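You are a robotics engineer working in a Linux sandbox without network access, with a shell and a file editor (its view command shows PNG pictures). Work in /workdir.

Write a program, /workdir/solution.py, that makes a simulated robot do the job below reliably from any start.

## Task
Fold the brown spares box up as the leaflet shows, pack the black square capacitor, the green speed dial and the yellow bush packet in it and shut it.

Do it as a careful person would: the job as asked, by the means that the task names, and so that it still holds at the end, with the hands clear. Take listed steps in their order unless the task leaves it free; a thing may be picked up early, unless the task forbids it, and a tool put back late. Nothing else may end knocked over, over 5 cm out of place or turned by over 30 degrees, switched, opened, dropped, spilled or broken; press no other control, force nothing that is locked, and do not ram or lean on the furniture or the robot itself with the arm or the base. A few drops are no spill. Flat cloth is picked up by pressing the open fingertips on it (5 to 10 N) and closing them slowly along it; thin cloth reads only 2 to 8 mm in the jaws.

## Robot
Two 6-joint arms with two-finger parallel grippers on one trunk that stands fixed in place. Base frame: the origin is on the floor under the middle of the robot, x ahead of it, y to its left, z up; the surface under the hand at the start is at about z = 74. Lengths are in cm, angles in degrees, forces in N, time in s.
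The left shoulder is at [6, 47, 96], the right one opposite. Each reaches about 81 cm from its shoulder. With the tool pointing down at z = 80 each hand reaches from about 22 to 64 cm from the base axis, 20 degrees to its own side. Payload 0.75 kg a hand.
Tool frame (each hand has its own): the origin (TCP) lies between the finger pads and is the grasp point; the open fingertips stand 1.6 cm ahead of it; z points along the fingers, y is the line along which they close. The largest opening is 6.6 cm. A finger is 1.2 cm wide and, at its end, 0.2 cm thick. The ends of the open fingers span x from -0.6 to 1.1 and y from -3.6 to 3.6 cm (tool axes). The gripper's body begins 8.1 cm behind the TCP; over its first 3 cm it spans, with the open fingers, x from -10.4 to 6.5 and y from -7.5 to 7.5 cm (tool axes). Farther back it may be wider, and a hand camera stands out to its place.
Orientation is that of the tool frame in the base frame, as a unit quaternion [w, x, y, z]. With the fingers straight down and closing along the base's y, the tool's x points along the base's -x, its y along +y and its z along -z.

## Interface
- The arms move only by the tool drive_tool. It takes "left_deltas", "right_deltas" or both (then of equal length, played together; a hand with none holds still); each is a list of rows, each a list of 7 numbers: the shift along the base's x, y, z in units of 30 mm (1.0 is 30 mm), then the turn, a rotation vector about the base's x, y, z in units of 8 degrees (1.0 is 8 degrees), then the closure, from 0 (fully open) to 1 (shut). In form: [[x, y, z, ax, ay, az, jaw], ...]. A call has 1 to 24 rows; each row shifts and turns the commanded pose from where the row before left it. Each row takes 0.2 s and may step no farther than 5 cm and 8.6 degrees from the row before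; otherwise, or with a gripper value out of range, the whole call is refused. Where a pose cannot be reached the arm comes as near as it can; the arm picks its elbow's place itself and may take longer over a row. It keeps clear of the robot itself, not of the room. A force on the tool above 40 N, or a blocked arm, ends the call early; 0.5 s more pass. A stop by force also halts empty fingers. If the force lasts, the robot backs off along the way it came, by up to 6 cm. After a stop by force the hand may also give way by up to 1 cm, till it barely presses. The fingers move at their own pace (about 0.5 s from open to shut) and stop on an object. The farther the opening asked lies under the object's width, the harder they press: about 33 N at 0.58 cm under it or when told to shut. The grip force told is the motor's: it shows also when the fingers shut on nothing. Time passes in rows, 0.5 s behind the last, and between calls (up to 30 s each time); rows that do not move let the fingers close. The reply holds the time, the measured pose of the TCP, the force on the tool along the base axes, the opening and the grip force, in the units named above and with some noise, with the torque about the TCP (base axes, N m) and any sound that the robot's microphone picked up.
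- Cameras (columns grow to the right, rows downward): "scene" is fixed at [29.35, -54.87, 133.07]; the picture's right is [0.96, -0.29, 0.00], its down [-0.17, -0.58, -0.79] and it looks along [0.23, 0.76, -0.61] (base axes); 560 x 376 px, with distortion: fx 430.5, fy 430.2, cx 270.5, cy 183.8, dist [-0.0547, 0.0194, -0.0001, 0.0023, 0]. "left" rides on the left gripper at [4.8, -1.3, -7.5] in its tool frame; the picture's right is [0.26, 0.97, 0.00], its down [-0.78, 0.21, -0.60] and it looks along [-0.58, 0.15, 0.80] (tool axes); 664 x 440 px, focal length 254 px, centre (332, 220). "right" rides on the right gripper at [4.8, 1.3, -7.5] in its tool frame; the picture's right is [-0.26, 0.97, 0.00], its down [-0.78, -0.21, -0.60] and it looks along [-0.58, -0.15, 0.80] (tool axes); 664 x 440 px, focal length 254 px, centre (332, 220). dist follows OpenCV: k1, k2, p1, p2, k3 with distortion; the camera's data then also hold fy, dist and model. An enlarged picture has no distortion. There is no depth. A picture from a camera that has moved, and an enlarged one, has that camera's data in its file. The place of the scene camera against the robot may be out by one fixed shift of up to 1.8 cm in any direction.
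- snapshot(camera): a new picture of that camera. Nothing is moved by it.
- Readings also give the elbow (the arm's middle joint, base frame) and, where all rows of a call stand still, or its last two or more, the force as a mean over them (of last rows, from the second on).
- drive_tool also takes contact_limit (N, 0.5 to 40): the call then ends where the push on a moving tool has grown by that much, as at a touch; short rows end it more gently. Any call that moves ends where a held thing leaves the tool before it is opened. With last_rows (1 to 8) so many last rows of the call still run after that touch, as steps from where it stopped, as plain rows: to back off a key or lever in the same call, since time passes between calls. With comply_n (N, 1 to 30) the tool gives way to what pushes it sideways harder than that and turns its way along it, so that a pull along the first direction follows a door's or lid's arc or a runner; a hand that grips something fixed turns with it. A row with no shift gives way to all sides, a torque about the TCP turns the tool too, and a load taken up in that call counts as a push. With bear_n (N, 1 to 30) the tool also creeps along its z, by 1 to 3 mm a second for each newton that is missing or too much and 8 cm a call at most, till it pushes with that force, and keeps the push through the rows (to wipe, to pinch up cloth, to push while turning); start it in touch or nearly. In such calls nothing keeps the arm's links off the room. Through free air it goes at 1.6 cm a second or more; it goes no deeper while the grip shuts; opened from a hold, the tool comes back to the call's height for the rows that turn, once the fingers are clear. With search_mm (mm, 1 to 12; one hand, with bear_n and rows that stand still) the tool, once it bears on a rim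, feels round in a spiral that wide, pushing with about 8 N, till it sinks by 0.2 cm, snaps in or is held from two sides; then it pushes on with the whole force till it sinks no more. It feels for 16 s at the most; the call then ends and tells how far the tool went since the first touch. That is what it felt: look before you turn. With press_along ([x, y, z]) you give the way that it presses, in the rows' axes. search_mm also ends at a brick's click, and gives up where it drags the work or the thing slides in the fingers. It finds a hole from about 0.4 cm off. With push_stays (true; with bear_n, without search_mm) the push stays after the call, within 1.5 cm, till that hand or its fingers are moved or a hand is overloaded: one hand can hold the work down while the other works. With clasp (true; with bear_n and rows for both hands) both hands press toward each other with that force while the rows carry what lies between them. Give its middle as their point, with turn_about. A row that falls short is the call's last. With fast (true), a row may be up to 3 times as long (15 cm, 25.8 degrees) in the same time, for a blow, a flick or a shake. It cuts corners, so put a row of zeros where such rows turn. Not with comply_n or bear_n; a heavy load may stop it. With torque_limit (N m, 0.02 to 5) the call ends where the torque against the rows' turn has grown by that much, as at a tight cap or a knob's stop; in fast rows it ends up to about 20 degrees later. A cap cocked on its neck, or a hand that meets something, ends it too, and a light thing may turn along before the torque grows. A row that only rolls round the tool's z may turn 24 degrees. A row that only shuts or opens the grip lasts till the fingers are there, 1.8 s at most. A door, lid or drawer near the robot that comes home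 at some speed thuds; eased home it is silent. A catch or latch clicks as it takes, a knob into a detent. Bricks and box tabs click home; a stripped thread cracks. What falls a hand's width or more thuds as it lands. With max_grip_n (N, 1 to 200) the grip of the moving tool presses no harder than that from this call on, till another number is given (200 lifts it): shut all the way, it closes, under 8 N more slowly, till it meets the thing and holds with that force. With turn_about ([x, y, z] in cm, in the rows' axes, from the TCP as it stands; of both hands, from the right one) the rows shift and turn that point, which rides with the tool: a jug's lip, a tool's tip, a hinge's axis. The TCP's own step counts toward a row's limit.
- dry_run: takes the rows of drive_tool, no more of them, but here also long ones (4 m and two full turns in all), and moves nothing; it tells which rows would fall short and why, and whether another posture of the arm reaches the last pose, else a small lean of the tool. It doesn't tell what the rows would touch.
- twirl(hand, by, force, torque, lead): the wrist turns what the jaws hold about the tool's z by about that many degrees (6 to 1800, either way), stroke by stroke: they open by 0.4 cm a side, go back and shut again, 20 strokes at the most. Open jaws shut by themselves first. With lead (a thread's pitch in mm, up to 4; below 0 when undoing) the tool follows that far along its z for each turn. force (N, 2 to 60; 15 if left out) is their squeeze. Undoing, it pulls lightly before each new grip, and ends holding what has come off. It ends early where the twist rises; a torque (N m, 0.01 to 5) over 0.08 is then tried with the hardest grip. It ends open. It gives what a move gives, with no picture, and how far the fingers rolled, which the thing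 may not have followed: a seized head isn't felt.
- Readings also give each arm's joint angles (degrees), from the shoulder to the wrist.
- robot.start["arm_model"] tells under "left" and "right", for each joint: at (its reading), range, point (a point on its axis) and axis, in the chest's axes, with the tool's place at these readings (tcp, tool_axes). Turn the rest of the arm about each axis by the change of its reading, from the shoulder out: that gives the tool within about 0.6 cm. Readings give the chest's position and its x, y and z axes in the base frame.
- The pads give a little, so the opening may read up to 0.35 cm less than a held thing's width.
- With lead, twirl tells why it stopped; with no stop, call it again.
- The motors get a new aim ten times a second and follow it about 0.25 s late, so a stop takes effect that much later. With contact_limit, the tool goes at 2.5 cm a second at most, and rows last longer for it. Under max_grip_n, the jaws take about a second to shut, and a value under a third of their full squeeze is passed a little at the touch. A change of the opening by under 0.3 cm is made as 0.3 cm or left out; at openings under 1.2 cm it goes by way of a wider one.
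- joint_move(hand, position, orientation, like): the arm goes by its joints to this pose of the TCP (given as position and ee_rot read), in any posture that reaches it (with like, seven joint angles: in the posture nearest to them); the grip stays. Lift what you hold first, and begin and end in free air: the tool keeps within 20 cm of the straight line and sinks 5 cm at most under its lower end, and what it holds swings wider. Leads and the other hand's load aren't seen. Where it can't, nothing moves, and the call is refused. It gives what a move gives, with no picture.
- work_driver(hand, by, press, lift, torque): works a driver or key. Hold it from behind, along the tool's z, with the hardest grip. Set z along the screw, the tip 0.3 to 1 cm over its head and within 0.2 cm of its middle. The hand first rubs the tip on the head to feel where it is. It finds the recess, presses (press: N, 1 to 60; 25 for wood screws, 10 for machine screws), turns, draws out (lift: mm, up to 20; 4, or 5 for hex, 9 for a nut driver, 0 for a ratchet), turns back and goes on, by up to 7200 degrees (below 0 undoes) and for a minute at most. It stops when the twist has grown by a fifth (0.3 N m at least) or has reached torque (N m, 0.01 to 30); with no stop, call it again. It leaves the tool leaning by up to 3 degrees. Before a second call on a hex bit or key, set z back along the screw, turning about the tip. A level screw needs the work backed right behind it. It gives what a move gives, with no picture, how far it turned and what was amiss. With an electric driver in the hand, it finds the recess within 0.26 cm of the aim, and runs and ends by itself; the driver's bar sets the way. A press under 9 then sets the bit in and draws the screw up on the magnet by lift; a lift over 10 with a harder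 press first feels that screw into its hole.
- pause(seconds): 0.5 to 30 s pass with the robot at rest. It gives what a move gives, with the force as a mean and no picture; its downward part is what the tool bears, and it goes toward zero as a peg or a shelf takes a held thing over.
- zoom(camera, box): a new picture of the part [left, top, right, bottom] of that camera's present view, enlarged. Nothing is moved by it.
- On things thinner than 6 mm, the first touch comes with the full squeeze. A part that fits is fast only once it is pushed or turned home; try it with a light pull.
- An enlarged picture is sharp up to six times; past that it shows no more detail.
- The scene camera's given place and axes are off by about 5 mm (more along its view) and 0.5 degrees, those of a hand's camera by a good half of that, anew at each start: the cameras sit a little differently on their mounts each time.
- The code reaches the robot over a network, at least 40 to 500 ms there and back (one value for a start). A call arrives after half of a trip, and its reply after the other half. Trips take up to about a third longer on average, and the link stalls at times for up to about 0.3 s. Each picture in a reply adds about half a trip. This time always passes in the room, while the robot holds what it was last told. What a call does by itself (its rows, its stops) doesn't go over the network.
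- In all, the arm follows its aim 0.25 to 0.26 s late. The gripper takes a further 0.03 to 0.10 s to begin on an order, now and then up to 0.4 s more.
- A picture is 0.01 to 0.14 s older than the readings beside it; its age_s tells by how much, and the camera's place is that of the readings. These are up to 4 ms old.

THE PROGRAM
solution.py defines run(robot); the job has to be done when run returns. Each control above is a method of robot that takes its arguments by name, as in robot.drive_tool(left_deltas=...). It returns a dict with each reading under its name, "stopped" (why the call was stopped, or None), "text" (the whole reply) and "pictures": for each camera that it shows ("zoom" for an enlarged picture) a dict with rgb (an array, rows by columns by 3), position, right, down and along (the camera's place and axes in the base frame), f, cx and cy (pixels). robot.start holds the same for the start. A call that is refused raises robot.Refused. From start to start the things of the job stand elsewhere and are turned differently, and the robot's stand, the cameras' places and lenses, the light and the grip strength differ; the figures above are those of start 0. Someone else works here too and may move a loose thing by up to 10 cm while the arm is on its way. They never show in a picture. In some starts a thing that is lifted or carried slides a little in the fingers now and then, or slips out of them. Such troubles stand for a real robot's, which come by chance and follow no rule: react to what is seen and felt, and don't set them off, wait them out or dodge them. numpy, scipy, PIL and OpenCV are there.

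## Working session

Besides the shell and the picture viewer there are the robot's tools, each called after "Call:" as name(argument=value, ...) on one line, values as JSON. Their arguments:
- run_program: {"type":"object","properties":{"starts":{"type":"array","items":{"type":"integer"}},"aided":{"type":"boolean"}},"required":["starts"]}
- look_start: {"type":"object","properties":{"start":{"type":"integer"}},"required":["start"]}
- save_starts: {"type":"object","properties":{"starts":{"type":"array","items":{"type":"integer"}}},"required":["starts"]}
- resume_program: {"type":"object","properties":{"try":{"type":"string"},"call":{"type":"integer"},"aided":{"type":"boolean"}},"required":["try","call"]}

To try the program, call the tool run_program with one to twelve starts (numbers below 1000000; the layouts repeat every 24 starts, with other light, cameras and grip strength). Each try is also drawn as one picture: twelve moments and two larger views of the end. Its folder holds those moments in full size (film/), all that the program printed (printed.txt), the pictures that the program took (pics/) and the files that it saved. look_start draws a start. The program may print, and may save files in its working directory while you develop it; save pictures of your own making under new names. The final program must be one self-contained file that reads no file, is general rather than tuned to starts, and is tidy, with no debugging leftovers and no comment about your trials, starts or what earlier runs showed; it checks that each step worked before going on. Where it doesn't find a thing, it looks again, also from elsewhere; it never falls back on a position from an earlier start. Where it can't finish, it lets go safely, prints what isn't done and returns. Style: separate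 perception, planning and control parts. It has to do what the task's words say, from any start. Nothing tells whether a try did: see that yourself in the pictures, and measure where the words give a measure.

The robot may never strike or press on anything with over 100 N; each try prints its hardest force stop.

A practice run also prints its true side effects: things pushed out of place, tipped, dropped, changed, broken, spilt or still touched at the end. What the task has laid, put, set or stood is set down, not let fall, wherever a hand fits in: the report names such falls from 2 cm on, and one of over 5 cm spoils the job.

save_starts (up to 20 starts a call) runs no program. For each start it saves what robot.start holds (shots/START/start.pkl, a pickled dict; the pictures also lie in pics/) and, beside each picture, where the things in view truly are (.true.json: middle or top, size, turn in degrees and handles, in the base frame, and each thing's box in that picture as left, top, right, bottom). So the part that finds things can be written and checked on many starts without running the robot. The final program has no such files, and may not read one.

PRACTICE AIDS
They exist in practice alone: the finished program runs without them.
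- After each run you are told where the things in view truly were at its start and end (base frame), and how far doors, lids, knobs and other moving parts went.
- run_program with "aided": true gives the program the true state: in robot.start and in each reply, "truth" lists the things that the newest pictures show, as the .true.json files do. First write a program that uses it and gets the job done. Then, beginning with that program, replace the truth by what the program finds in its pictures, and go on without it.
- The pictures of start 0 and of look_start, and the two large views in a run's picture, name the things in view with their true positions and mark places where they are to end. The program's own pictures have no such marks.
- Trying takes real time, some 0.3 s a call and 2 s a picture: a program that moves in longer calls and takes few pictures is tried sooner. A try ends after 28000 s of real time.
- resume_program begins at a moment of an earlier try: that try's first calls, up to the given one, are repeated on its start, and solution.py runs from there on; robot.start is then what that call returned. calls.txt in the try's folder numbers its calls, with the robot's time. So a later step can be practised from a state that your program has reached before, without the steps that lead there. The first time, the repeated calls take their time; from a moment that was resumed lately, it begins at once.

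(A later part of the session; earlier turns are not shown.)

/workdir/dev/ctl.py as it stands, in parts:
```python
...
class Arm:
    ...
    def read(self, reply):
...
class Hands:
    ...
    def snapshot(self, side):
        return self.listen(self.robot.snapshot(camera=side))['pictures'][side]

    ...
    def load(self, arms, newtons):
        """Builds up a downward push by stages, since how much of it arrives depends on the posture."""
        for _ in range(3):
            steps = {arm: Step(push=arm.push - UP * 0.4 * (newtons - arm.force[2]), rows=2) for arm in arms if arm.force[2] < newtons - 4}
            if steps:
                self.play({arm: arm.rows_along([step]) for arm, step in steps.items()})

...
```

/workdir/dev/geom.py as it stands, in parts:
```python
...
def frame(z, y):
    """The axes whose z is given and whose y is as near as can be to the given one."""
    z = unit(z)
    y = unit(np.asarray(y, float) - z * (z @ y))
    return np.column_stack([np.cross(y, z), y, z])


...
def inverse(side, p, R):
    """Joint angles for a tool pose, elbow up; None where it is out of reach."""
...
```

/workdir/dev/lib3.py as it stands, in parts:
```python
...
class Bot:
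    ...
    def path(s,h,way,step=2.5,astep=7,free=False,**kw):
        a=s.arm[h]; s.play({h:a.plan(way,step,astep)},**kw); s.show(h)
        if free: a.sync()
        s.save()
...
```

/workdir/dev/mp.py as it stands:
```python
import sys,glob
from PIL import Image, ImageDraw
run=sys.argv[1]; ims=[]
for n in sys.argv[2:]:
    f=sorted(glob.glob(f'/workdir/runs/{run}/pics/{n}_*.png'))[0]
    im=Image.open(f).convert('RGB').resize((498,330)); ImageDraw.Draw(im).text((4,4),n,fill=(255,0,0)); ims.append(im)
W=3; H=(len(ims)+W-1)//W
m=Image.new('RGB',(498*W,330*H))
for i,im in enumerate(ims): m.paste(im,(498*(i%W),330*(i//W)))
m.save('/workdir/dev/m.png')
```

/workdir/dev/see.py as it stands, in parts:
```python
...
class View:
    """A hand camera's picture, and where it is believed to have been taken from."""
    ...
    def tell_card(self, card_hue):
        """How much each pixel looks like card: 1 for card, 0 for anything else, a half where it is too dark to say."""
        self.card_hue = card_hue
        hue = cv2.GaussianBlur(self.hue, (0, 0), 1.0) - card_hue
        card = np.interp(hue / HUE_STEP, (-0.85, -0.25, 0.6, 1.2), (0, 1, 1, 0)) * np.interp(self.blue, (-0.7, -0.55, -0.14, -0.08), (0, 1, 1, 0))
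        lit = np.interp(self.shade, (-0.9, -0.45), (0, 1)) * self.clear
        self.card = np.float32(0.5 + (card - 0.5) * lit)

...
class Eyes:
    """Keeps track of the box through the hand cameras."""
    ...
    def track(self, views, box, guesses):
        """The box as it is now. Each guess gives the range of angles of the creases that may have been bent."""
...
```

```bash
cd /workdir; python - <<'E'
import glob,json,os,re
L=[l.split() for l in open('runs/096_start155/calls.txt')]
pics=sorted(glob.glob('runs/096_start155/pics/*.png'),key=lambda f:int(os.path.basename(f).split('_')[0]))
snaps=[l for l in L if l[3]=='snapshot']
print(len(pics),len(snaps),[os.path.basename(p) for p in pics[:6]]); print(open(pics[10][:-4]+'.json').read()[:600])
own=[p for p in pics if not os.path.basename(p).startswith('000')]
o=[]
for l,p in zip(snaps,own):
    j=json.load(open(p[:-4]+'.json')); b=os.path.basename(p)
    if 330<float(l[1])<1130: o.append(f"c{l[0]}/{float(l[1]):.0f}s/{b.split('_')[0]}{b.split('_')[1][0]}/z{j['position'][2]:.0f}")
print(' '.join(o))
E
```

```text
247 244 ['000_scene.png', '000_left.png', '000_right.png', '002_left.png', '003_right.png', '006_left.png']
{"position": [37.47, -15.13, 93.02], "right": [-0.9768, -0.1311, -0.1699], "down": [-0.209, 0.4016, 0.8916], "along": [-0.0487, 0.9064, -0.4196], "f": 254.2, "cx": 332.0, "cy": 220.0, "age_s": 0.036}
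c236/352s/272l/z99 c238/355s/274l/z99 c248/386s/286l/z112 c249/387s/287r/z113 c251/392s/289r/z94 c252/392s/290l/z90 c260/401s/298r/z94 c277/435s/317l/z112 c278/435s/318r/z112 c280/440s/320r/z95 c281/441s/321l/z91 c288/449s/328r/z95 c307/475s/348l/z112 c308/476s/349r/z113 c310/482s/352l/z92 c320/498s/362l/z113 c321/498s/363r/z111 c323/506s/365r/z91 c324/506s/366l/z91 c338/528s/381l/z112 c339/528s/382r/z112 c341/533s/384r/z92 c342/533s/385l/z93 c350/542s/394r/z92 c366/575s/411l/z112 c367/575s/412r/z112 c369/580s/414l/z90 c370/580s/415r/z91 c377/588s/422l/z90 c393/619s/439l/z112 c394/620s/440r/z112 c396/624s/442l/z92 c397/624s/443r/z91 c406/634s/453l/z92 c422/666s/470l/z111 c423/666s/471r/z112 c425/671s/473l/z92 c426/671s/474r/z94 c435/681s/483l/z92 c445/698s/494l/z112 c446/698s/495r/z112 c448/702s/497l/z92 c449/703s/498r/z94 c457/712s/506l/z92 c467/728s/516l/z112 c468/728s/517r/z113 c470/734s/520r/z94 c471/734s/521l/z93 c480/745s/530r/z94 c502/787s/553l/z112 c503/787s/554r/z112 c506/796s/557l/z90 c507/796s/558r/z93 c516/806s/567l/z90 c527/825s/579l/z112 c528/825s/580r/z113 c531/833s/583l/z90 c532/833s/584r/z93 c540/842s/592l/z90 c551/861s/604l/z112 c552/861s/605r/z113 c555/868s/608l/z93 c556/868s/609r/z90 c564/878s/617l/z92 c575/895s/628l/z111 c576/896s/629r/z112 c578/901s/631l/z92 c588/917s/642l/z113 c589/917s/643r/z111 c591/922s/645r/z93 c592/922s/646l/z93 c600/931s/654r/z93 c623/964s/678l/z113 c624/964s/679r/z113 c626/972s/681l/z93 c634/987s/689l/z112 c635/987s/690r/z111 c637/992s/692l/z90 c638/992s/693r/z90 c646/1001s/701l/z90 c656/1016s/712l/z113 c657/1016s/713r/z113 c659/1021s/715l/z92 c660/1021s/716r/z90 c669/1032s/725l/z92 c679/1048s/735l/z113 c680/1048s/736r/z112 c682/1053s/738r/z94 c683/1053s/739l/z93 c691/1062s/748r/z94 c715/1096s/772l/z113 c716/1096s/773r/z113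 c718/1103s/775l/z93 c726/1118s/784l/z112 c727/1118s/785r/z111 c730/1126s/788l/z90 c731/1126s/789r/z92
```

```bash
cd /workdir; python dev/mp.py 096_start155 553 554 579 580 604 605 628 629 642 643 678 679
```

```text
(no output)
```

View /workdir/dev/m.png

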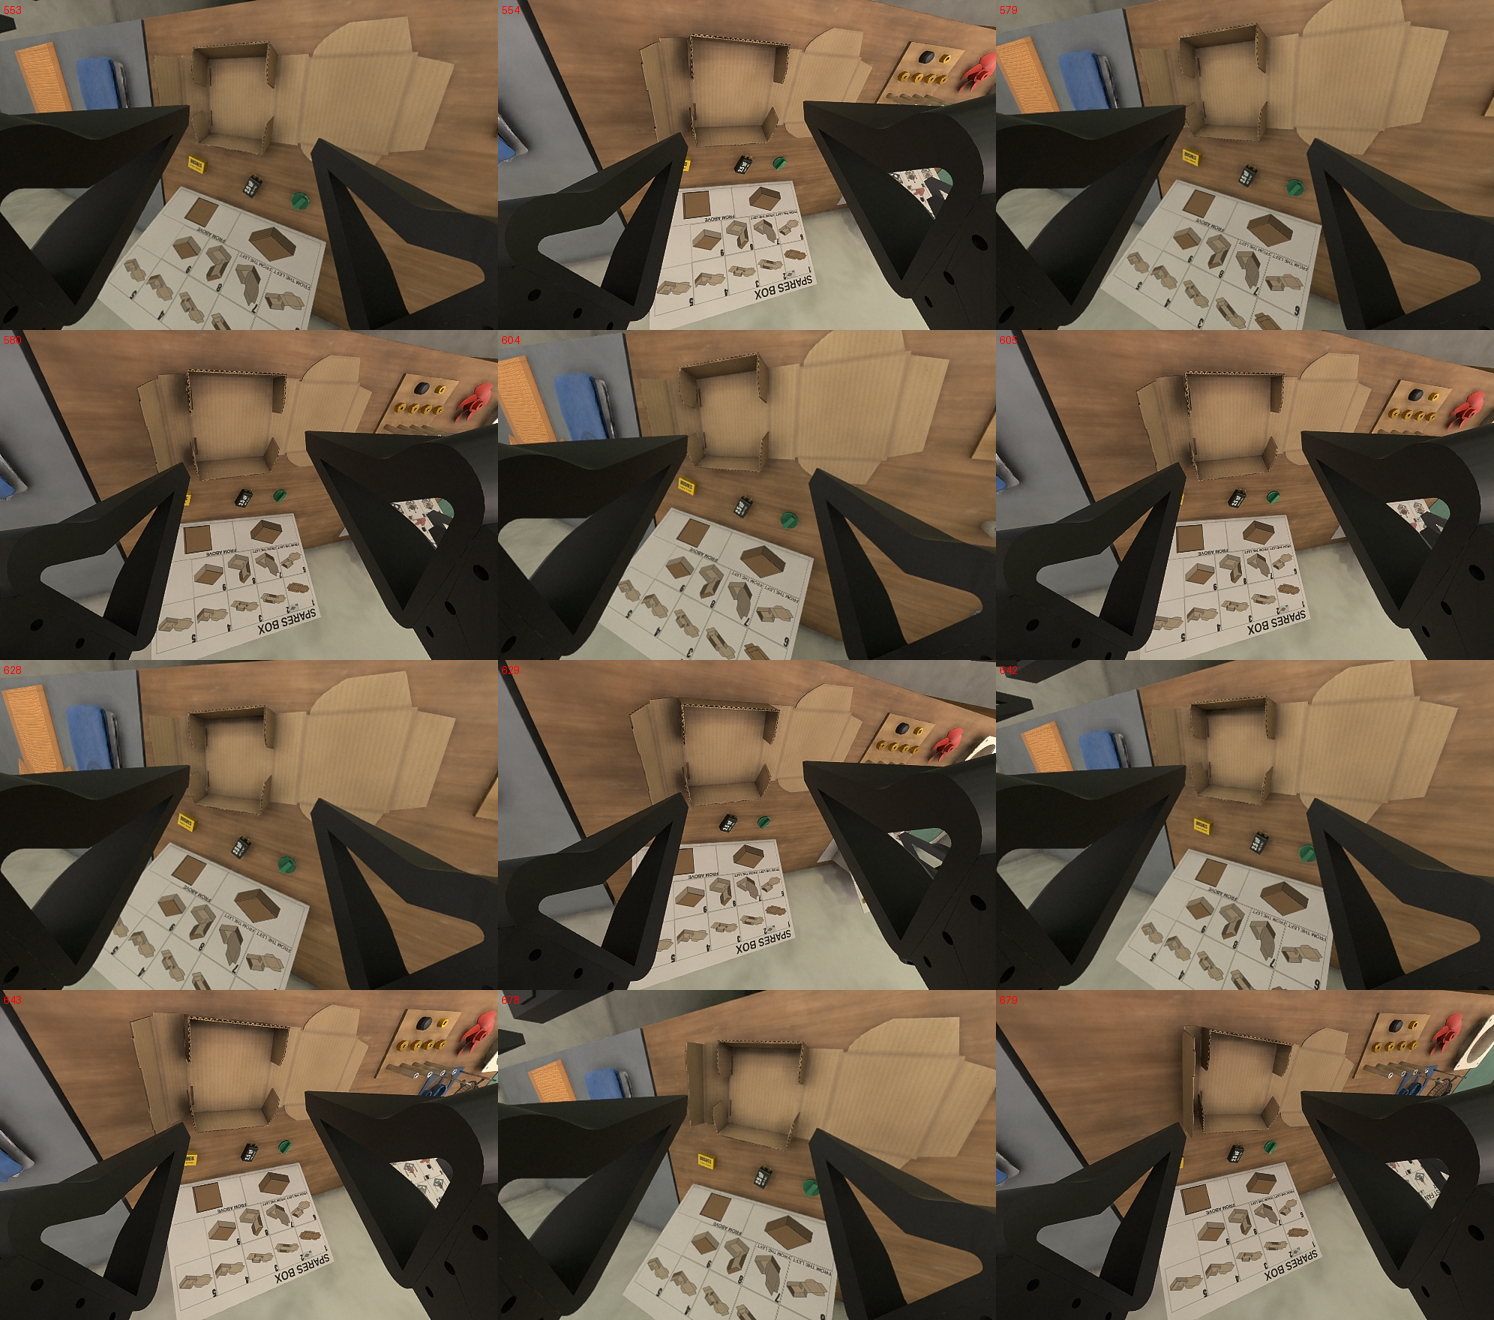

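```bash
cd /workdir/dev; cat > rv.py <<'E'
# offline: views from the pics of a built-file run, with the calibration of a stub run of the same start
import sys,glob,json,os,pickle
from see import *
from PIL import Image
import types
def load(run,cal):
    c=pickle.load(open(sorted(glob.glob(f'/workdir/runs/{cal}/ck/*.pkl'))[0],'rb'))
    def view(n):
        f=glob.glob(f'/workdir/runs/{run}/pics/{int(n):03d}_*.png')[0]; side=f[:-4].split('_')[-1]; j=json.load(open(f[:-4]+'.json'))
        s=1 if side=='right' else -1
        M=frame(vec(-0.58,-0.15*s,0.80),vec(-0.78,-0.21*s,-0.60)); R=frame(vec(*j['along']),vec(*j['down']))@M.T
        q=inverse(side,vec(*j['position'])-R@CAMERA[side],R); e=c['arms'][side]['error']
        arm=types.SimpleNamespace(side=side,joints=q+e,error=e,opening=6.6)
        j={k:np.array(v) for k,v in j.items()}; j['rgb']=np.array(Image.open(f).convert('RGB'))
        v=View(j,arm,c['eyes']['mounts'][side]); counts=gaussian_filter1d(c['eyes']['hues'][side],2)
        v.tell_card(-0.5+0.005*((counts[15:]*counts[:-15]).argmax()+15.5)); return v
    return view
E
cat > t22.py <<'E'
from rv import *
view=load('096_start155','097_start155'); eyes=Eyes(None,{})
sh=lambda k:''.join(w[0] for w in k.split()) if ' ' in k else k
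box=Box(41.5,9,0,{'far side':85,'near side':85,'inner':25,'far front ear':-13,'far back ear':-13,'near front ear':-13,'near back ear':-13})
for n in (286,317,348,362,381,411,439,470,494,516,553,579,604,628,642,678,689,712,735,772):
    un={e:(-40,124) for e in PANELS if e.endswith(' ear')}|{s:(45,100) for s in SIDES}|({'front':(0,80),'inner':(0,70)} if n>500 else {})
    f=eyes.track([view(n),view(n+1)],box,[un]); box=f.box
    print(n,f'q{f.quality:.2f} ({box.origin[0]:.1f},{box.origin[1]:.1f},{box.yaw:.0f})',*[f'{sh(k)}={v:.0f}' for k,v in box.angles.items() if abs(v)>3],flush=True)
E
python t22.py; cd ..; python dev/mp.py 096_start155 286 287 289 298 317 318 320 328 348 349 362 363
```

```text
286 q0.96 (42.3,9.1,2) inner=26 ns=90 nfe=-19 nbe=-17 fs=87 ffe=-10 fbe=-13
317 q0.95 (42.3,9.1,2) inner=27 ns=90 nfe=-19 nbe=-17 fs=77 ffe=80 fbe=-13
348 q0.96 (43.1,10.5,7) inner=27 ns=90 nfe=-20 nbe=-17 fs=74 ffe=83 fbe=-13
362 q0.94 (37.2,7.1,5) inner=28 ns=100 nfe=-4 fs=64 ffe=82 fbe=-8
381 q0.96 (41.2,8.4,-1) inner=28 ns=90 nfe=-19 nbe=-17 fs=59 ffe=82 fbe=-5
411 q0.97 (41.6,8.4,-2) inner=28 ns=83 nfe=92 nbe=-22 fs=61 ffe=82 fbe=-7
439 q0.97 (41.7,8.4,-2) inner=28 ns=83 nfe=89 nbe=-22 fs=65 ffe=89 fbe=83
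470 q0.97 (41.6,8.4,-2) inner=28 ns=83 nfe=89 nbe=90 fs=64 ffe=82 fbe=85
494 q0.97 (41.5,8.8,-0) inner=28 ns=83 nfe=92 nbe=89 fs=73 ffe=82 fbe=83
516 q0.97 (41.3,9.3,2) front=3 inner=18 ns=83 nfe=92 nbe=89 fs=73 ffe=81 fbe=83
553 q0.97 (41.4,8.8,1) front=38 inner=36 ns=83 nfe=92 nbe=89 fs=72 ffe=88 fbe=83
579 q0.97 (41.2,9.0,3) front=47 inner=20 ns=83 nfe=89 nbe=89 fs=73 ffe=89 fbe=83
604 q0.98 (41.1,9.7,6) front=45 inner=23 ns=83 nfe=88 nbe=89 fs=73 ffe=86 fbe=81
628 q0.97 (41.2,9.9,6) front=45 inner=22 ns=90 nfe=89 nbe=89 fs=74 ffe=83 fbe=84
642 q0.98 (40.0,8.6,-3) front=44 inner=21 ns=92 nfe=88 nbe=89 fs=74 ffe=89 fbe=80
678 q0.96 (41.2,13.9,-8) front=51 inner=49 ns=92 nfe=92 nbe=87 fs=73 ffe=80 fbe=83
689 q0.97 (41.2,8.6,-2) front=51 inner=47 ns=91 nfe=92 nbe=89 fs=73 ffe=86 fbe=82
712 q0.97 (41.1,9.3,-1) front=51 inner=45 ns=91 nfe=92 nbe=89 fs=74 ffe=83 fbe=82
735 q0.97 (40.9,9.7,1) front=51 inner=42 ns=90 nfe=91 nbe=87 fs=74 ffe=86 fbe=83
772 q0.97 (41.2,13.6,-4) front=52 inner=54 ns=83 nfe=89 nbe=89 fs=74 ffe=80 fbe=82
```

View /workdir/dev/m.png

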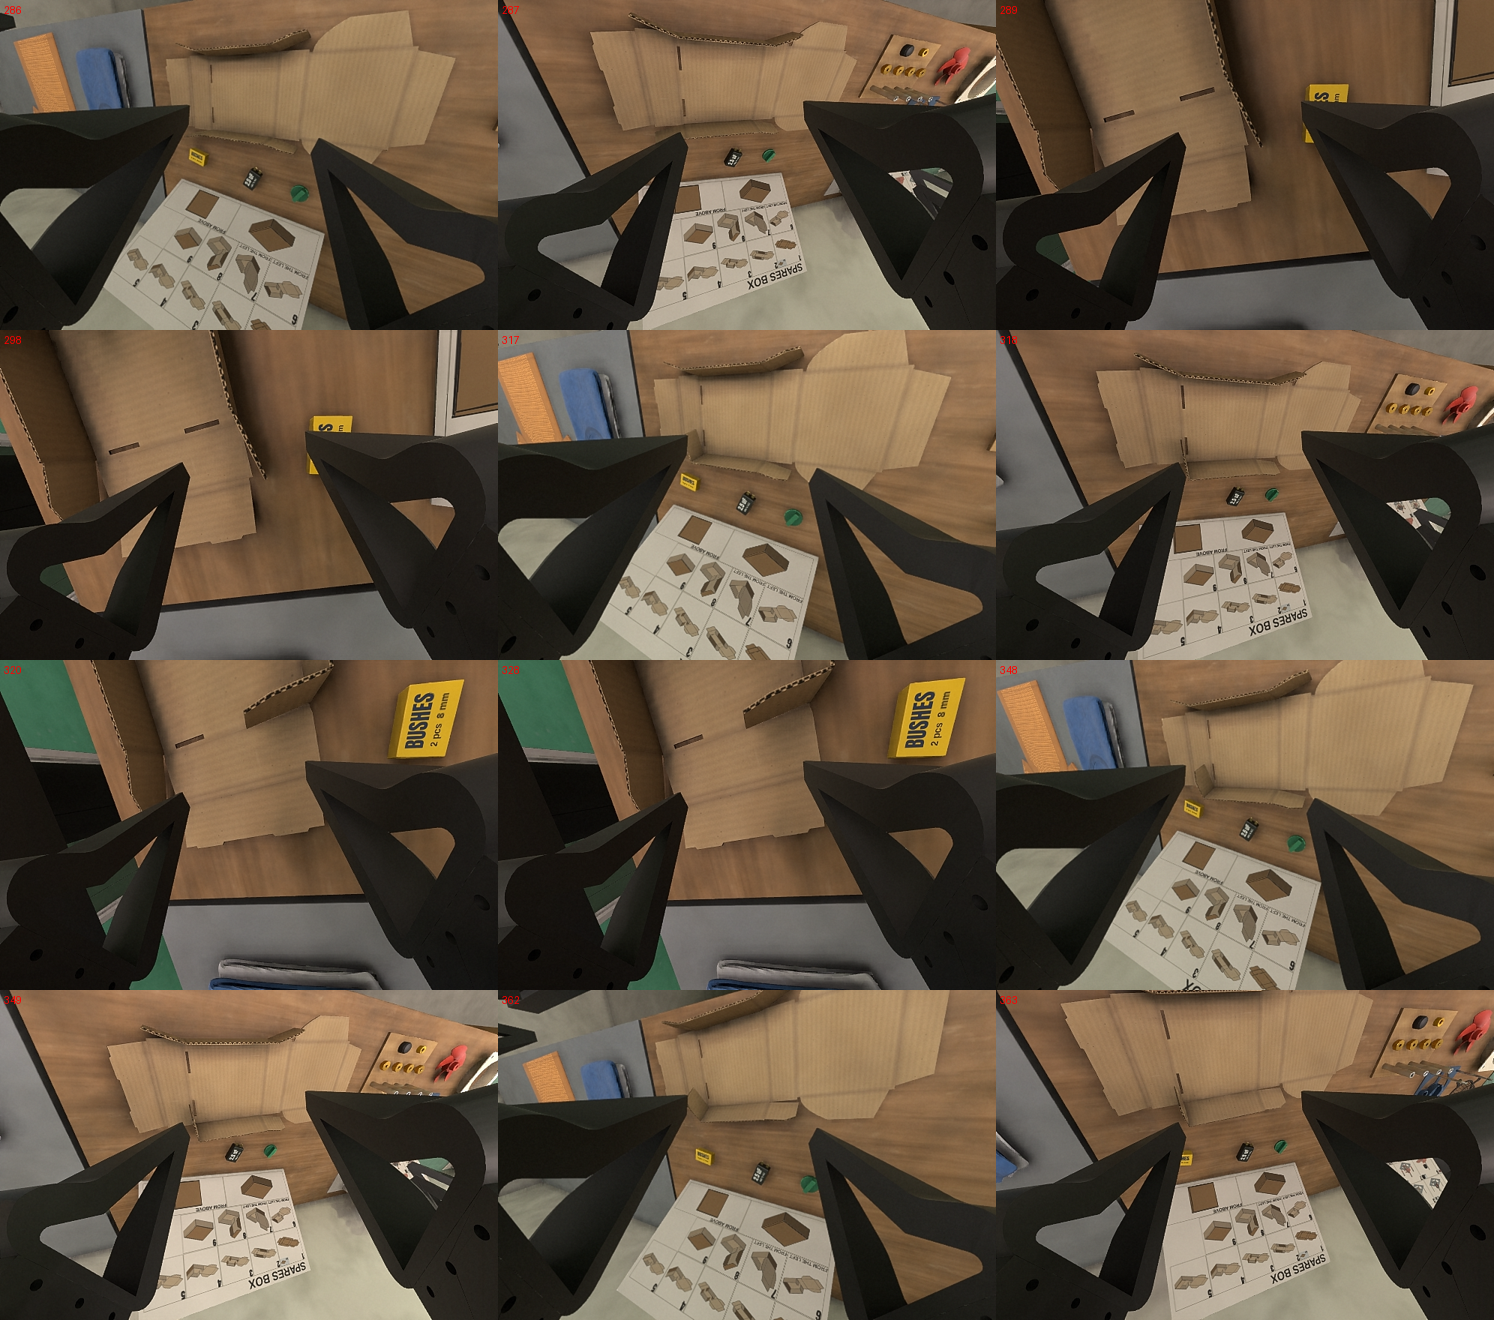

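```bash
cd /workdir; cat > solution.py <<'E'
import numpy as np
def show(tag,r,robot):
    t=[t for t in robot.snapshot(camera='right').get('truth',[])+robot.snapshot(camera='scene').get('truth',[]) if 'packet' in t['name']]
    print(tag,r['time'],r['right_position'],r['right_width'],r['right_wrist_force'],r['right_joint angles'],[(a['centre'],a['yaw'],a['tilt']) for a in t[:1]],r.get('stopped'))
def run(robot):
    show('start',robot.start,robot)
    show('close',robot.drive_tool(right_deltas=[[0,0,0,0,0,0,1]]*9,max_grip_n=7),robot)
    for k in range(4):
        show('lift',robot.drive_tool(right_deltas=[[0,0,0.35,0,0,0,1]]*2),robot)
E
```

```text
(no output)
```

Call:
resume_program(try="096_start154", call=621, aided=true)

```text
start 154: the program ran to its end; ended at 1113 s after 17 calls; force stops 0; side effects: yellow bush packet was let fall 4 cm into its place; picture: runs/098_start154/film.png
truly, at the start (base frame, cm): brown spares box middle [41.6, 16.0, 74.1], turned -23.0 degrees; black square capacitor middle [64.7, 25.6, 74.9], turned 84.0 degrees; brown spares box inside top [41.7, 16.2, 74.3], turned -23.0 degrees; green speed dial middle [61.8, 10.0, 74.9], turned -155.0 degrees; yellow bush packet middle [63.3, -2.4, 74.9], turned 51.0 degrees; brown spares box inner wall middle [35.1, 0.6, 74.1], turned to -0.0 degrees (shut 90.0, open 0.0); brown spares box wall top middle [36.2, 3.3, 74.1], turned to -0.0 degrees (shut 90.0, open 0.0); brown spares box front wall middle [37.4, 6.0, 74.1], turned to -0.0 degrees (shut 90.0, open 0.0); brown spares box left side middle [31.7, 20.2, 74.1], turned to -0.0 degrees (shut 90.0, open 0.0); brown spares box right front ear middle [47.4, 1.9, 74.1], turned to -0.0 degrees (shut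 90.0, open 0.0); brown spares box left back ear middle [35.9, 30.1, 74.1], turned to 0.0 degrees (shut 90.0, open 0.0); brown spares box left front ear middle [27.5, 10.3, 74.1], turned to -0.0 degrees (shut 90.0, open 0.0); brown spares box back wall middle [45.8, 26.0, 74.1], turned to -0.0 degrees (shut 90.0, open 0.0); brown spares box left lid wing middle [41.0, 39.6, 74.1], turned to 0.0 degrees (shut 90.0, open 0.0); brown spares box right side middle [51.6, 11.8, 74.1], turned to -0.0 degrees (shut 90.0, open 0.0); brown spares box lid middle [49.9, 35.5, 74.1], turned to 0.0 degrees (shut 90.0, open 0.0)
truly, at the end (base frame, cm): brown spares box middle [35.1, -3.9, 74.1], turned 0.0 degrees; black square capacitor middle [37.7, 0.4, 75.2], turned 99.0 degrees; brown spares box inside top [35.1, -3.7, 74.3], turned 0.0 degrees; green speed dial middle [38.6, -6.8, 75.2], turned 178.0 degrees; yellow bush packet middle [63.3, -2.2, 74.9], turned 50.0 degrees; brown spares box right side middle [43.3, -3.9, 76.8], turned to 88.8 degrees (shut 90.0, open 0.0); brown spares box right back ear middle [40.4, 4.0, 76.9], turned to 87.8 degrees (shut 90.0, open 0.0); leaflet middle [82.3, 13.3, 87.3], turned -90.0 degrees; brown spares box right front ear middle [40.4, -11.8, 76.9], turned to 89.6 degrees (shut 90.0, open 0.0); brown spares box right lid wing middle [44.9, 17.5, 74.2], turned to 0.1 degrees (shut 90.0, open 0.0); brown spares box lid flap middle [35.2, 27.0, 74.2], turned to 0.1 degrees (shut 90.0, open 0.0); brown spares box wall top middle [35.1, -11.8, 79.5], turned to 80.6 degrees (shut 90.0, open 0.0); brown spares box inner wall middle [35.1, -11.4, 76.9], turned to 98.5 degrees (shut 90.0, open 0.0); brown spares box front wall middle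 [35.1, -12.1, 76.8], turned to 89.5 degrees (shut 90.0, open 0.0); brown spares box back wall middle [35.1, 6.9, 74.1], turned to 0.0 degrees (shut 90.0, open 0.0); brown spares box lid middle [35.2, 17.2, 74.1], turned to -0.0 degrees (shut 90.0, open 0.0)
truly, parts that move: brown spares box inner wall turns from 90 (shut) to 0 (open) degrees: -0 at the start, -0 to 132.3 on the way, 98.5 at the end; brown spares box wall top turns from 90 (shut) to 0 (open) degrees: -0 at the start, -1.6 to 80.7 on the way, 80.6 at the end; brown spares box front wall turns from 90 (shut) to 0 (open) degrees: -0 at the start, -0 to 90.5 on the way, 89.5 at the end; brown spares box left side turns from 90 (shut) to 0 (open) degrees: -0 at the start, -0 to 147.3 on the way, 89.9 at the end; brown spares box right front ear turns from 90 (shut) to 0 (open) degrees: -0 at the start, -28.2 to 141.3 on the way, 89.6 at the end; brown spares box left back ear turns from 90 (shut) to 0 (open) degrees: 0 at the start, -29.8 to 150.8 on the way, 87.2 at the end; brown spares box left front ear turns from 90 (shut) to 0 (open) degrees: -0 at the start, -29.9 to 150.7 on the way, 89.6 at the end; brown spares box back wall turns from 90 (shut) to 0 (open) degrees: -0 at the start, -1.4 to -0 on the way, 0 at the end
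start 1098.4 [62.16, -0.92, 75.95] 5.77 [-4.2, -1.7, 3.5] [37.3, 68.5, 0.0, 48.1, 34.9, 13.3, -44.0] [([63.3, -2.4, 74.9], 51.0, 0)] None
close 1103.6 [62.24, -0.72, 76.08] 3.12 [-0.9, -0.4, 2.6] [37.3, 68.6, 0.0, 48.0, 37.3, 12.7, -46.3] [([63.3, -2.3, 74.9], 46.0, 0)] None
lift 1105.5 [61.95, -0.99, 76.11] 3.12 [5.6, 2.6, -4.5] [37.4, 67.8, 0.0, 48.8, 33.3, 13.9, -42.3] [([63.0, -2.5, 74.9], 46.0, 1)] None
lift 1107.5 [61.95, -0.98, 78.18] 3.12 [7.1, 3.3, -4.4] [37.4, 65.1, 0.0, 50.2, 30.6, 14.9, -39.6] [([62.9, -2.5, 77.0], 47.0, 1)] None
lift 1110.3 [61.93, -0.94, 80.18] 2.09 [2.2, 1.4, -2.0] [37.5, 62.8, 0.0, 50.6, 26.3, 16.9, -35.1] [([63.3, -2.2, 74.9], 50.0, 0)] stopped in row 2 (right hand): the held thing left the tool; the commanded pose is now the measured one
lift 1112.2 [61.83, -1.08, 80.83] 0.0 [6.4, 3.7, -2.4] [37.5, 61.8, 0.0, 50.7, 23.2, 18.5, -31.9] [([63.3, -2.2, 74.9], 50.0, 0)] None
```

```bash
cd /workdir; cat > solution.py <<'E'
import numpy as np
def show(tag,r,robot):
    t=[t for t in robot.snapshot(camera='right').get('truth',[]) if 'packet' in t['name']]
    print(tag,r['time'],r['right_position'],r['right_width'],r['right_grasp_force'],[(a['centre'],a['yaw'],a['tilt']) for a in t[:1]],(r.get('stopped') or '')[:60])
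def run(robot):
    show('close',robot.drive_tool(right_deltas=[[0,0,0,0,0,0,1]]*9,max_grip_n=13),robot)
    for k in range(5):
        show('lift',robot.drive_tool(right_deltas=[[0,0,0.35,0,0,0,1]]*2),robot)
    show('wait',robot.pause(seconds=5),robot)
    for k in range(3):
        show('down',robot.drive_tool(right_deltas=[[0,0,-0.35*10/9,0,0,0,1]]*3),robot)
    show('open',robot.drive_tool(right_deltas=[[0,0,0,0,0,0,0.2]]*4),robot)
    show('up',robot.drive_tool(right_deltas=[[0,0,0.5,0,0,0,0.2]]*6),robot)
E
```

```text
(no output)
```

Call:
resume_program(try="096_start154", call=621, aided=true)

```text
start 154: the program ran to its end; ended at 1127 s after 24 calls; force stops 0; side effects: none; picture: runs/099_start154/film.png
truly, at the start (base frame, cm): brown spares box middle [41.6, 16.0, 74.1], turned -23.0 degrees; black square capacitor middle [64.7, 25.6, 74.9], turned 84.0 degrees; brown spares box inside top [41.7, 16.2, 74.3], turned -23.0 degrees; green speed dial middle [61.8, 10.0, 74.9], turned -155.0 degrees; yellow bush packet middle [63.3, -2.4, 74.9], turned 51.0 degrees; brown spares box inner wall middle [35.1, 0.6, 74.1], turned to -0.0 degrees (shut 90.0, open 0.0); brown spares box wall top middle [36.2, 3.3, 74.1], turned to -0.0 degrees (shut 90.0, open 0.0); brown spares box front wall middle [37.4, 6.0, 74.1], turned to -0.0 degrees (shut 90.0, open 0.0); brown spares box left side middle [31.7, 20.2, 74.1], turned to -0.0 degrees (shut 90.0, open 0.0); brown spares box right front ear middle [47.4, 1.9, 74.1], turned to -0.0 degrees (shut 90.0, open 0.0); brown spares box left back ear middle [35.9, 30.1, 74.1], turned to 0.0 degrees (shut 90.0, open 0.0); brown spares box left front ear middle [27.5, 10.3, 74.1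], turned to -0.0 degrees (shut 90.0, open 0.0); brown spares box back wall middle [45.8, 26.0, 74.1], turned to -0.0 degrees (shut 90.0, open 0.0); brown spares box left lid wing middle [41.0, 39.6, 74.1], turned to 0.0 degrees (shut 90.0, open 0.0); brown spares box right side middle [51.6, 11.8, 74.1], turned to -0.0 degrees (shut 90.0, open 0.0); brown spares box lid middle [49.9, 35.5, 74.1], turned to 0.0 degrees (shut 90.0, open 0.0)
truly, at the end (base frame, cm): brown spares box middle [35.1, -3.9, 74.1], turned 0.0 degrees; black square capacitor middle [37.7, 0.4, 75.2], turned 99.0 degrees; brown spares box inside top [35.1, -3.7, 74.3], turned 0.0 degrees; green speed dial middle [38.6, -6.8, 75.2], turned 178.0 degrees; yellow bush packet middle [63.1, -2.3, 74.9], turned 46.0 degrees; brown spares box right side middle [43.3, -3.9, 76.8], turned to 88.8 degrees (shut 90.0, open 0.0); leaflet middle [82.3, 13.3, 87.3], turned -90.0 degrees; brown spares box right back ear middle [40.4, 4.0, 76.9], turned to 87.8 degrees (shut 90.0, open 0.0); brown spares box lid flap middle [35.2, 27.0, 74.2], turned to 0.1 degrees (shut 90.0, open 0.0); brown spares box right lid wing middle [44.9, 17.5, 74.2], turned to 0.1 degrees (shut 90.0, open 0.0); brown spares box wall top middle [35.1, -11.8, 79.5], turned to 80.6 degrees (shut 90.0, open 0.0); brown spares box inner wall middle [35.1, -11.4, 76.9], turned to 98.5 degrees (shut 90.0, open 0.0); brown spares box lid middle [35.2, 17.2, 74.1], turned to -0.0 degrees (shut 90.0, open 0.0); brown spares box back wall middle [35.1, 6.9, 74.1], turned to 0.0 degrees (shut 90.0, open 0.0); brown spares box left lid wing middle [25.4, 17.6, 74.2], turned to 0.0 degrees (shut 90.0, open 0.0); brown spares box left back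 ear middle [29.9, 4.1, 76.8], turned to 87.2 degrees (shut 90.0, open 0.0)
truly, parts that move: brown spares box inner wall turns from 90 (shut) to 0 (open) degrees: -0 at the start, -0 to 98.5 on the way, 98.5 at the end; brown spares box wall top turns from 90 (shut) to 0 (open) degrees: -0 at the start, -0 to 80.6 on the way, 80.6 at the end; brown spares box front wall turns from 90 (shut) to 0 (open) degrees: -0 at the start, -0 to -0 on the way, -0 at the end; brown spares box left side turns from 90 (shut) to 0 (open) degrees: -0 at the start, -0 to -0 on the way, -0 at the end; brown spares box right front ear turns from 90 (shut) to 0 (open) degrees: -0 at the start, -0 to -0 on the way, -0 at the end; brown spares box left back ear turns from 90 (shut) to 0 (open) degrees: 0 at the start, 0 to 87.2 on the way, 87.2 at the end; brown spares box left front ear turns from 90 (shut) to 0 (open) degrees: -0 at the start, -0 to -0 on the way, -0 at the end; brown spares box back wall turns from 90 (shut) to 0 (open) degrees: -0 at the start, -0 to -0 on the way, 0 at the end
close 1102.4 [62.24, -0.7, 76.04] 3.09 11.8 [([63.4, -2.2, 74.9], 46.0, 0)] 
lift 1104.0 [61.93, -0.94, 76.11] 3.09 11.4 [([63.0, -2.4, 75.0], 46.0, 1)] 
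lift 1105.6 [61.89, -0.96, 78.18] 3.09 11.8 [([62.9, -2.4, 77.0], 46.0, 1)] 
lift 1107.2 [61.97, -0.91, 79.97] 3.09 12.0 [([62.9, -2.3, 78.9], 46.0, 2)] 
lift 1108.7 [62.06, -0.78, 82.35] 3.09 11.9 [([63.0, -2.2, 81.3], 46.0, 1)] 
lift 1110.3 [61.92, -0.88, 83.61] 3.09 11.6 [([62.8, -2.2, 82.5], 47.0, 2)] 
wait 1116.5 [62.0, -0.83, 84.04] 3.09 10.8 [([62.9, -2.2, 83.0], 47.0, 2)] 
down 1118.4 [62.25, -0.65, 83.19] 3.09 11.1 [([63.3, -2.0, 82.1], 46.0, 0)] 
down 1120.2 [61.99, -0.83, 79.22] 3.09 10.5 [([63.1, -2.3, 78.1], 46.0, 0)] 
down 1122.0 [62.03, -0.8, 76.04] 3.09 11.7 [([63.1, -2.3, 74.9], 46.0, 0)] 
open 1124.5 [62.05, -0.76, 75.95] 5.31 0.2 [([63.1, -2.3, 74.9], 46.0, 0)] 
up 1126.9 [62.11, -0.71, 82.95] 5.31 0.1 [([63.1, -2.3, 74.9], 46.0, 0)]
```

```bash
cd /workdir; cat > solution.py <<'E'
def run(robot):
    for n in (13,17,22):
        r=robot.drive_tool(right_deltas=[[0,0,0,0,0,0,1]]*9,max_grip_n=n); r=robot.pause(seconds=6)
        print(n,r['right_width'],r['right_grasp_force'],[l for l in r['text'].splitlines() if 'heard' in l])
    robot.drive_tool(right_deltas=[[0,0,0,0,0,0,0.2]]*4)
    robot.drive_tool(right_deltas=[[0,0,0.5,0,0,0,0.2]]*6)
E
```

```text
(no output)
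```

Call:
resume_program(try="096_start154", call=621)

```text
start 154: the program ran to its end; ended at 1132 s after 8 calls; force stops 0; side effects: none; picture: runs/100_start154/film.png
truly, at the start (base frame, cm): brown spares box middle [41.6, 16.0, 74.1], turned -23.0 degrees; black square capacitor middle [64.7, 25.6, 74.9], turned 84.0 degrees; brown spares box inside top [41.7, 16.2, 74.3], turned -23.0 degrees; green speed dial middle [61.8, 10.0, 74.9], turned -155.0 degrees; yellow bush packet middle [63.3, -2.4, 74.9], turned 51.0 degrees; brown spares box inner wall middle [35.1, 0.6, 74.1], turned to -0.0 degrees (shut 90.0, open 0.0); brown spares box wall top middle [36.2, 3.3, 74.1], turned to -0.0 degrees (shut 90.0, open 0.0); brown spares box front wall middle [37.4, 6.0, 74.1], turned to -0.0 degrees (shut 90.0, open 0.0); brown spares box left side middle [31.7, 20.2, 74.1], turned to -0.0 degrees (shut 90.0, open 0.0); brown spares box right front ear middle [47.4, 1.9, 74.1], turned to -0.0 degrees (shut 90.0, open 0.0); brown spares box left back ear middle [35.9, 30.1, 74.1], turned to 0.0 degrees (shut 90.0, open 0.0); brown spares box left front ear middle [27.5, 10.3, 74.1], turned to -0.0 degrees (shut 90.0, open 0.0); brown spares box back wall middle [45.8, 26.0, 74.1], turned to -0.0 degrees (shut 90.0, open 0.0); brown spares box left lid wing middle [41.0, 39.6, 74.1], turned to 0.0 degrees (shut 90.0, open 0.0); brown spares box right side middle [51.6, 11.8, 74.1], turned to -0.0 degrees (shut 90.0, open 0.0); brown spares box lid middle [49.9, 35.5, 74.1], turned to 0.0 degrees (shut 90.0, open 0.0)
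truly, at the end (base frame, cm): brown spares box middle [35.1, -3.9, 74.1], turned 0.0 degrees; black square capacitor middle [37.7, 0.4, 75.2], turned 99.0 degrees; brown spares box inside top [35.1, -3.7, 74.3], turned 0.0 degrees; green speed dial middle [38.6, -6.8, 75.2], turned 178.0 degrees; yellow bush packet middle [63.4, -2.2, 74.9], turned 46.0 degrees; brown spares box right side middle [43.3, -3.9, 76.8], turned to 88.8 degrees (shut 90.0, open 0.0); leaflet middle [82.3, 13.3, 87.3], turned -90.0 degrees; brown spares box right back ear middle [40.4, 4.0, 76.9], turned to 87.8 degrees (shut 90.0, open 0.0); brown spares box lid flap middle [35.2, 27.0, 74.2], turned to 0.1 degrees (shut 90.0, open 0.0); brown spares box right lid wing middle [44.9, 17.5, 74.2], turned to 0.1 degrees (shut 90.0, open 0.0); brown spares box wall top middle [35.1, -11.8, 79.5], turned to 80.6 degrees (shut 90.0, open 0.0); brown spares box inner wall middle [35.1, -11.4, 76.9], turned to 98.5 degrees (shut 90.0, open 0.0); brown spares box lid middle [35.2, 17.2, 74.1], turned to -0.0 degrees (shut 90.0, open 0.0); brown spares box back wall middle [35.1, 6.9, 74.1], turned to 0.0 degrees (shut 90.0, open 0.0); brown spares box left lid wing middle [25.4, 17.6, 74.2], turned to 0.0 degrees (shut 90.0, open 0.0); brown spares box left back ear middle [29.9, 4.1, 76.8], turned to 87.2 degrees (shut 90.0, open 0.0)
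truly, parts that move: brown spares box inner wall turns from 90 (shut) to 0 (open) degrees: -0 at the start, -0 to 98.5 on the way, 98.5 at the end; brown spares box wall top turns from 90 (shut) to 0 (open) degrees: -0 at the start, -0 to 80.6 on the way, 80.6 at the end; brown spares box front wall turns from 90 (shut) to 0 (open) degrees: -0 at the start, -0 to -0 on the way, -0 at the end; brown spares box left side turns from 90 (shut) to 0 (open) degrees: -0 at the start, -0 to -0 on the way, -0 at the end; brown spares box right front ear turns from 90 (shut) to 0 (open) degrees: -0 at the start, -0 to -0 on the way, -0 at the end; brown spares box left back ear turns from 90 (shut) to 0 (open) degrees: 0 at the start, 0 to 87.2 on the way, 87.2 at the end; brown spares box left front ear turns from 90 (shut) to 0 (open) degrees: -0 at the start, -0 to -0 on the way, -0 at the end; brown spares box back wall turns from 90 (shut) to 0 (open) degrees: -0 at the start, -0 to -0 on the way, 0 at the end
13 3.09 12.0 []
17 3.07 15.7 []
22 3.07 19.5 []
```

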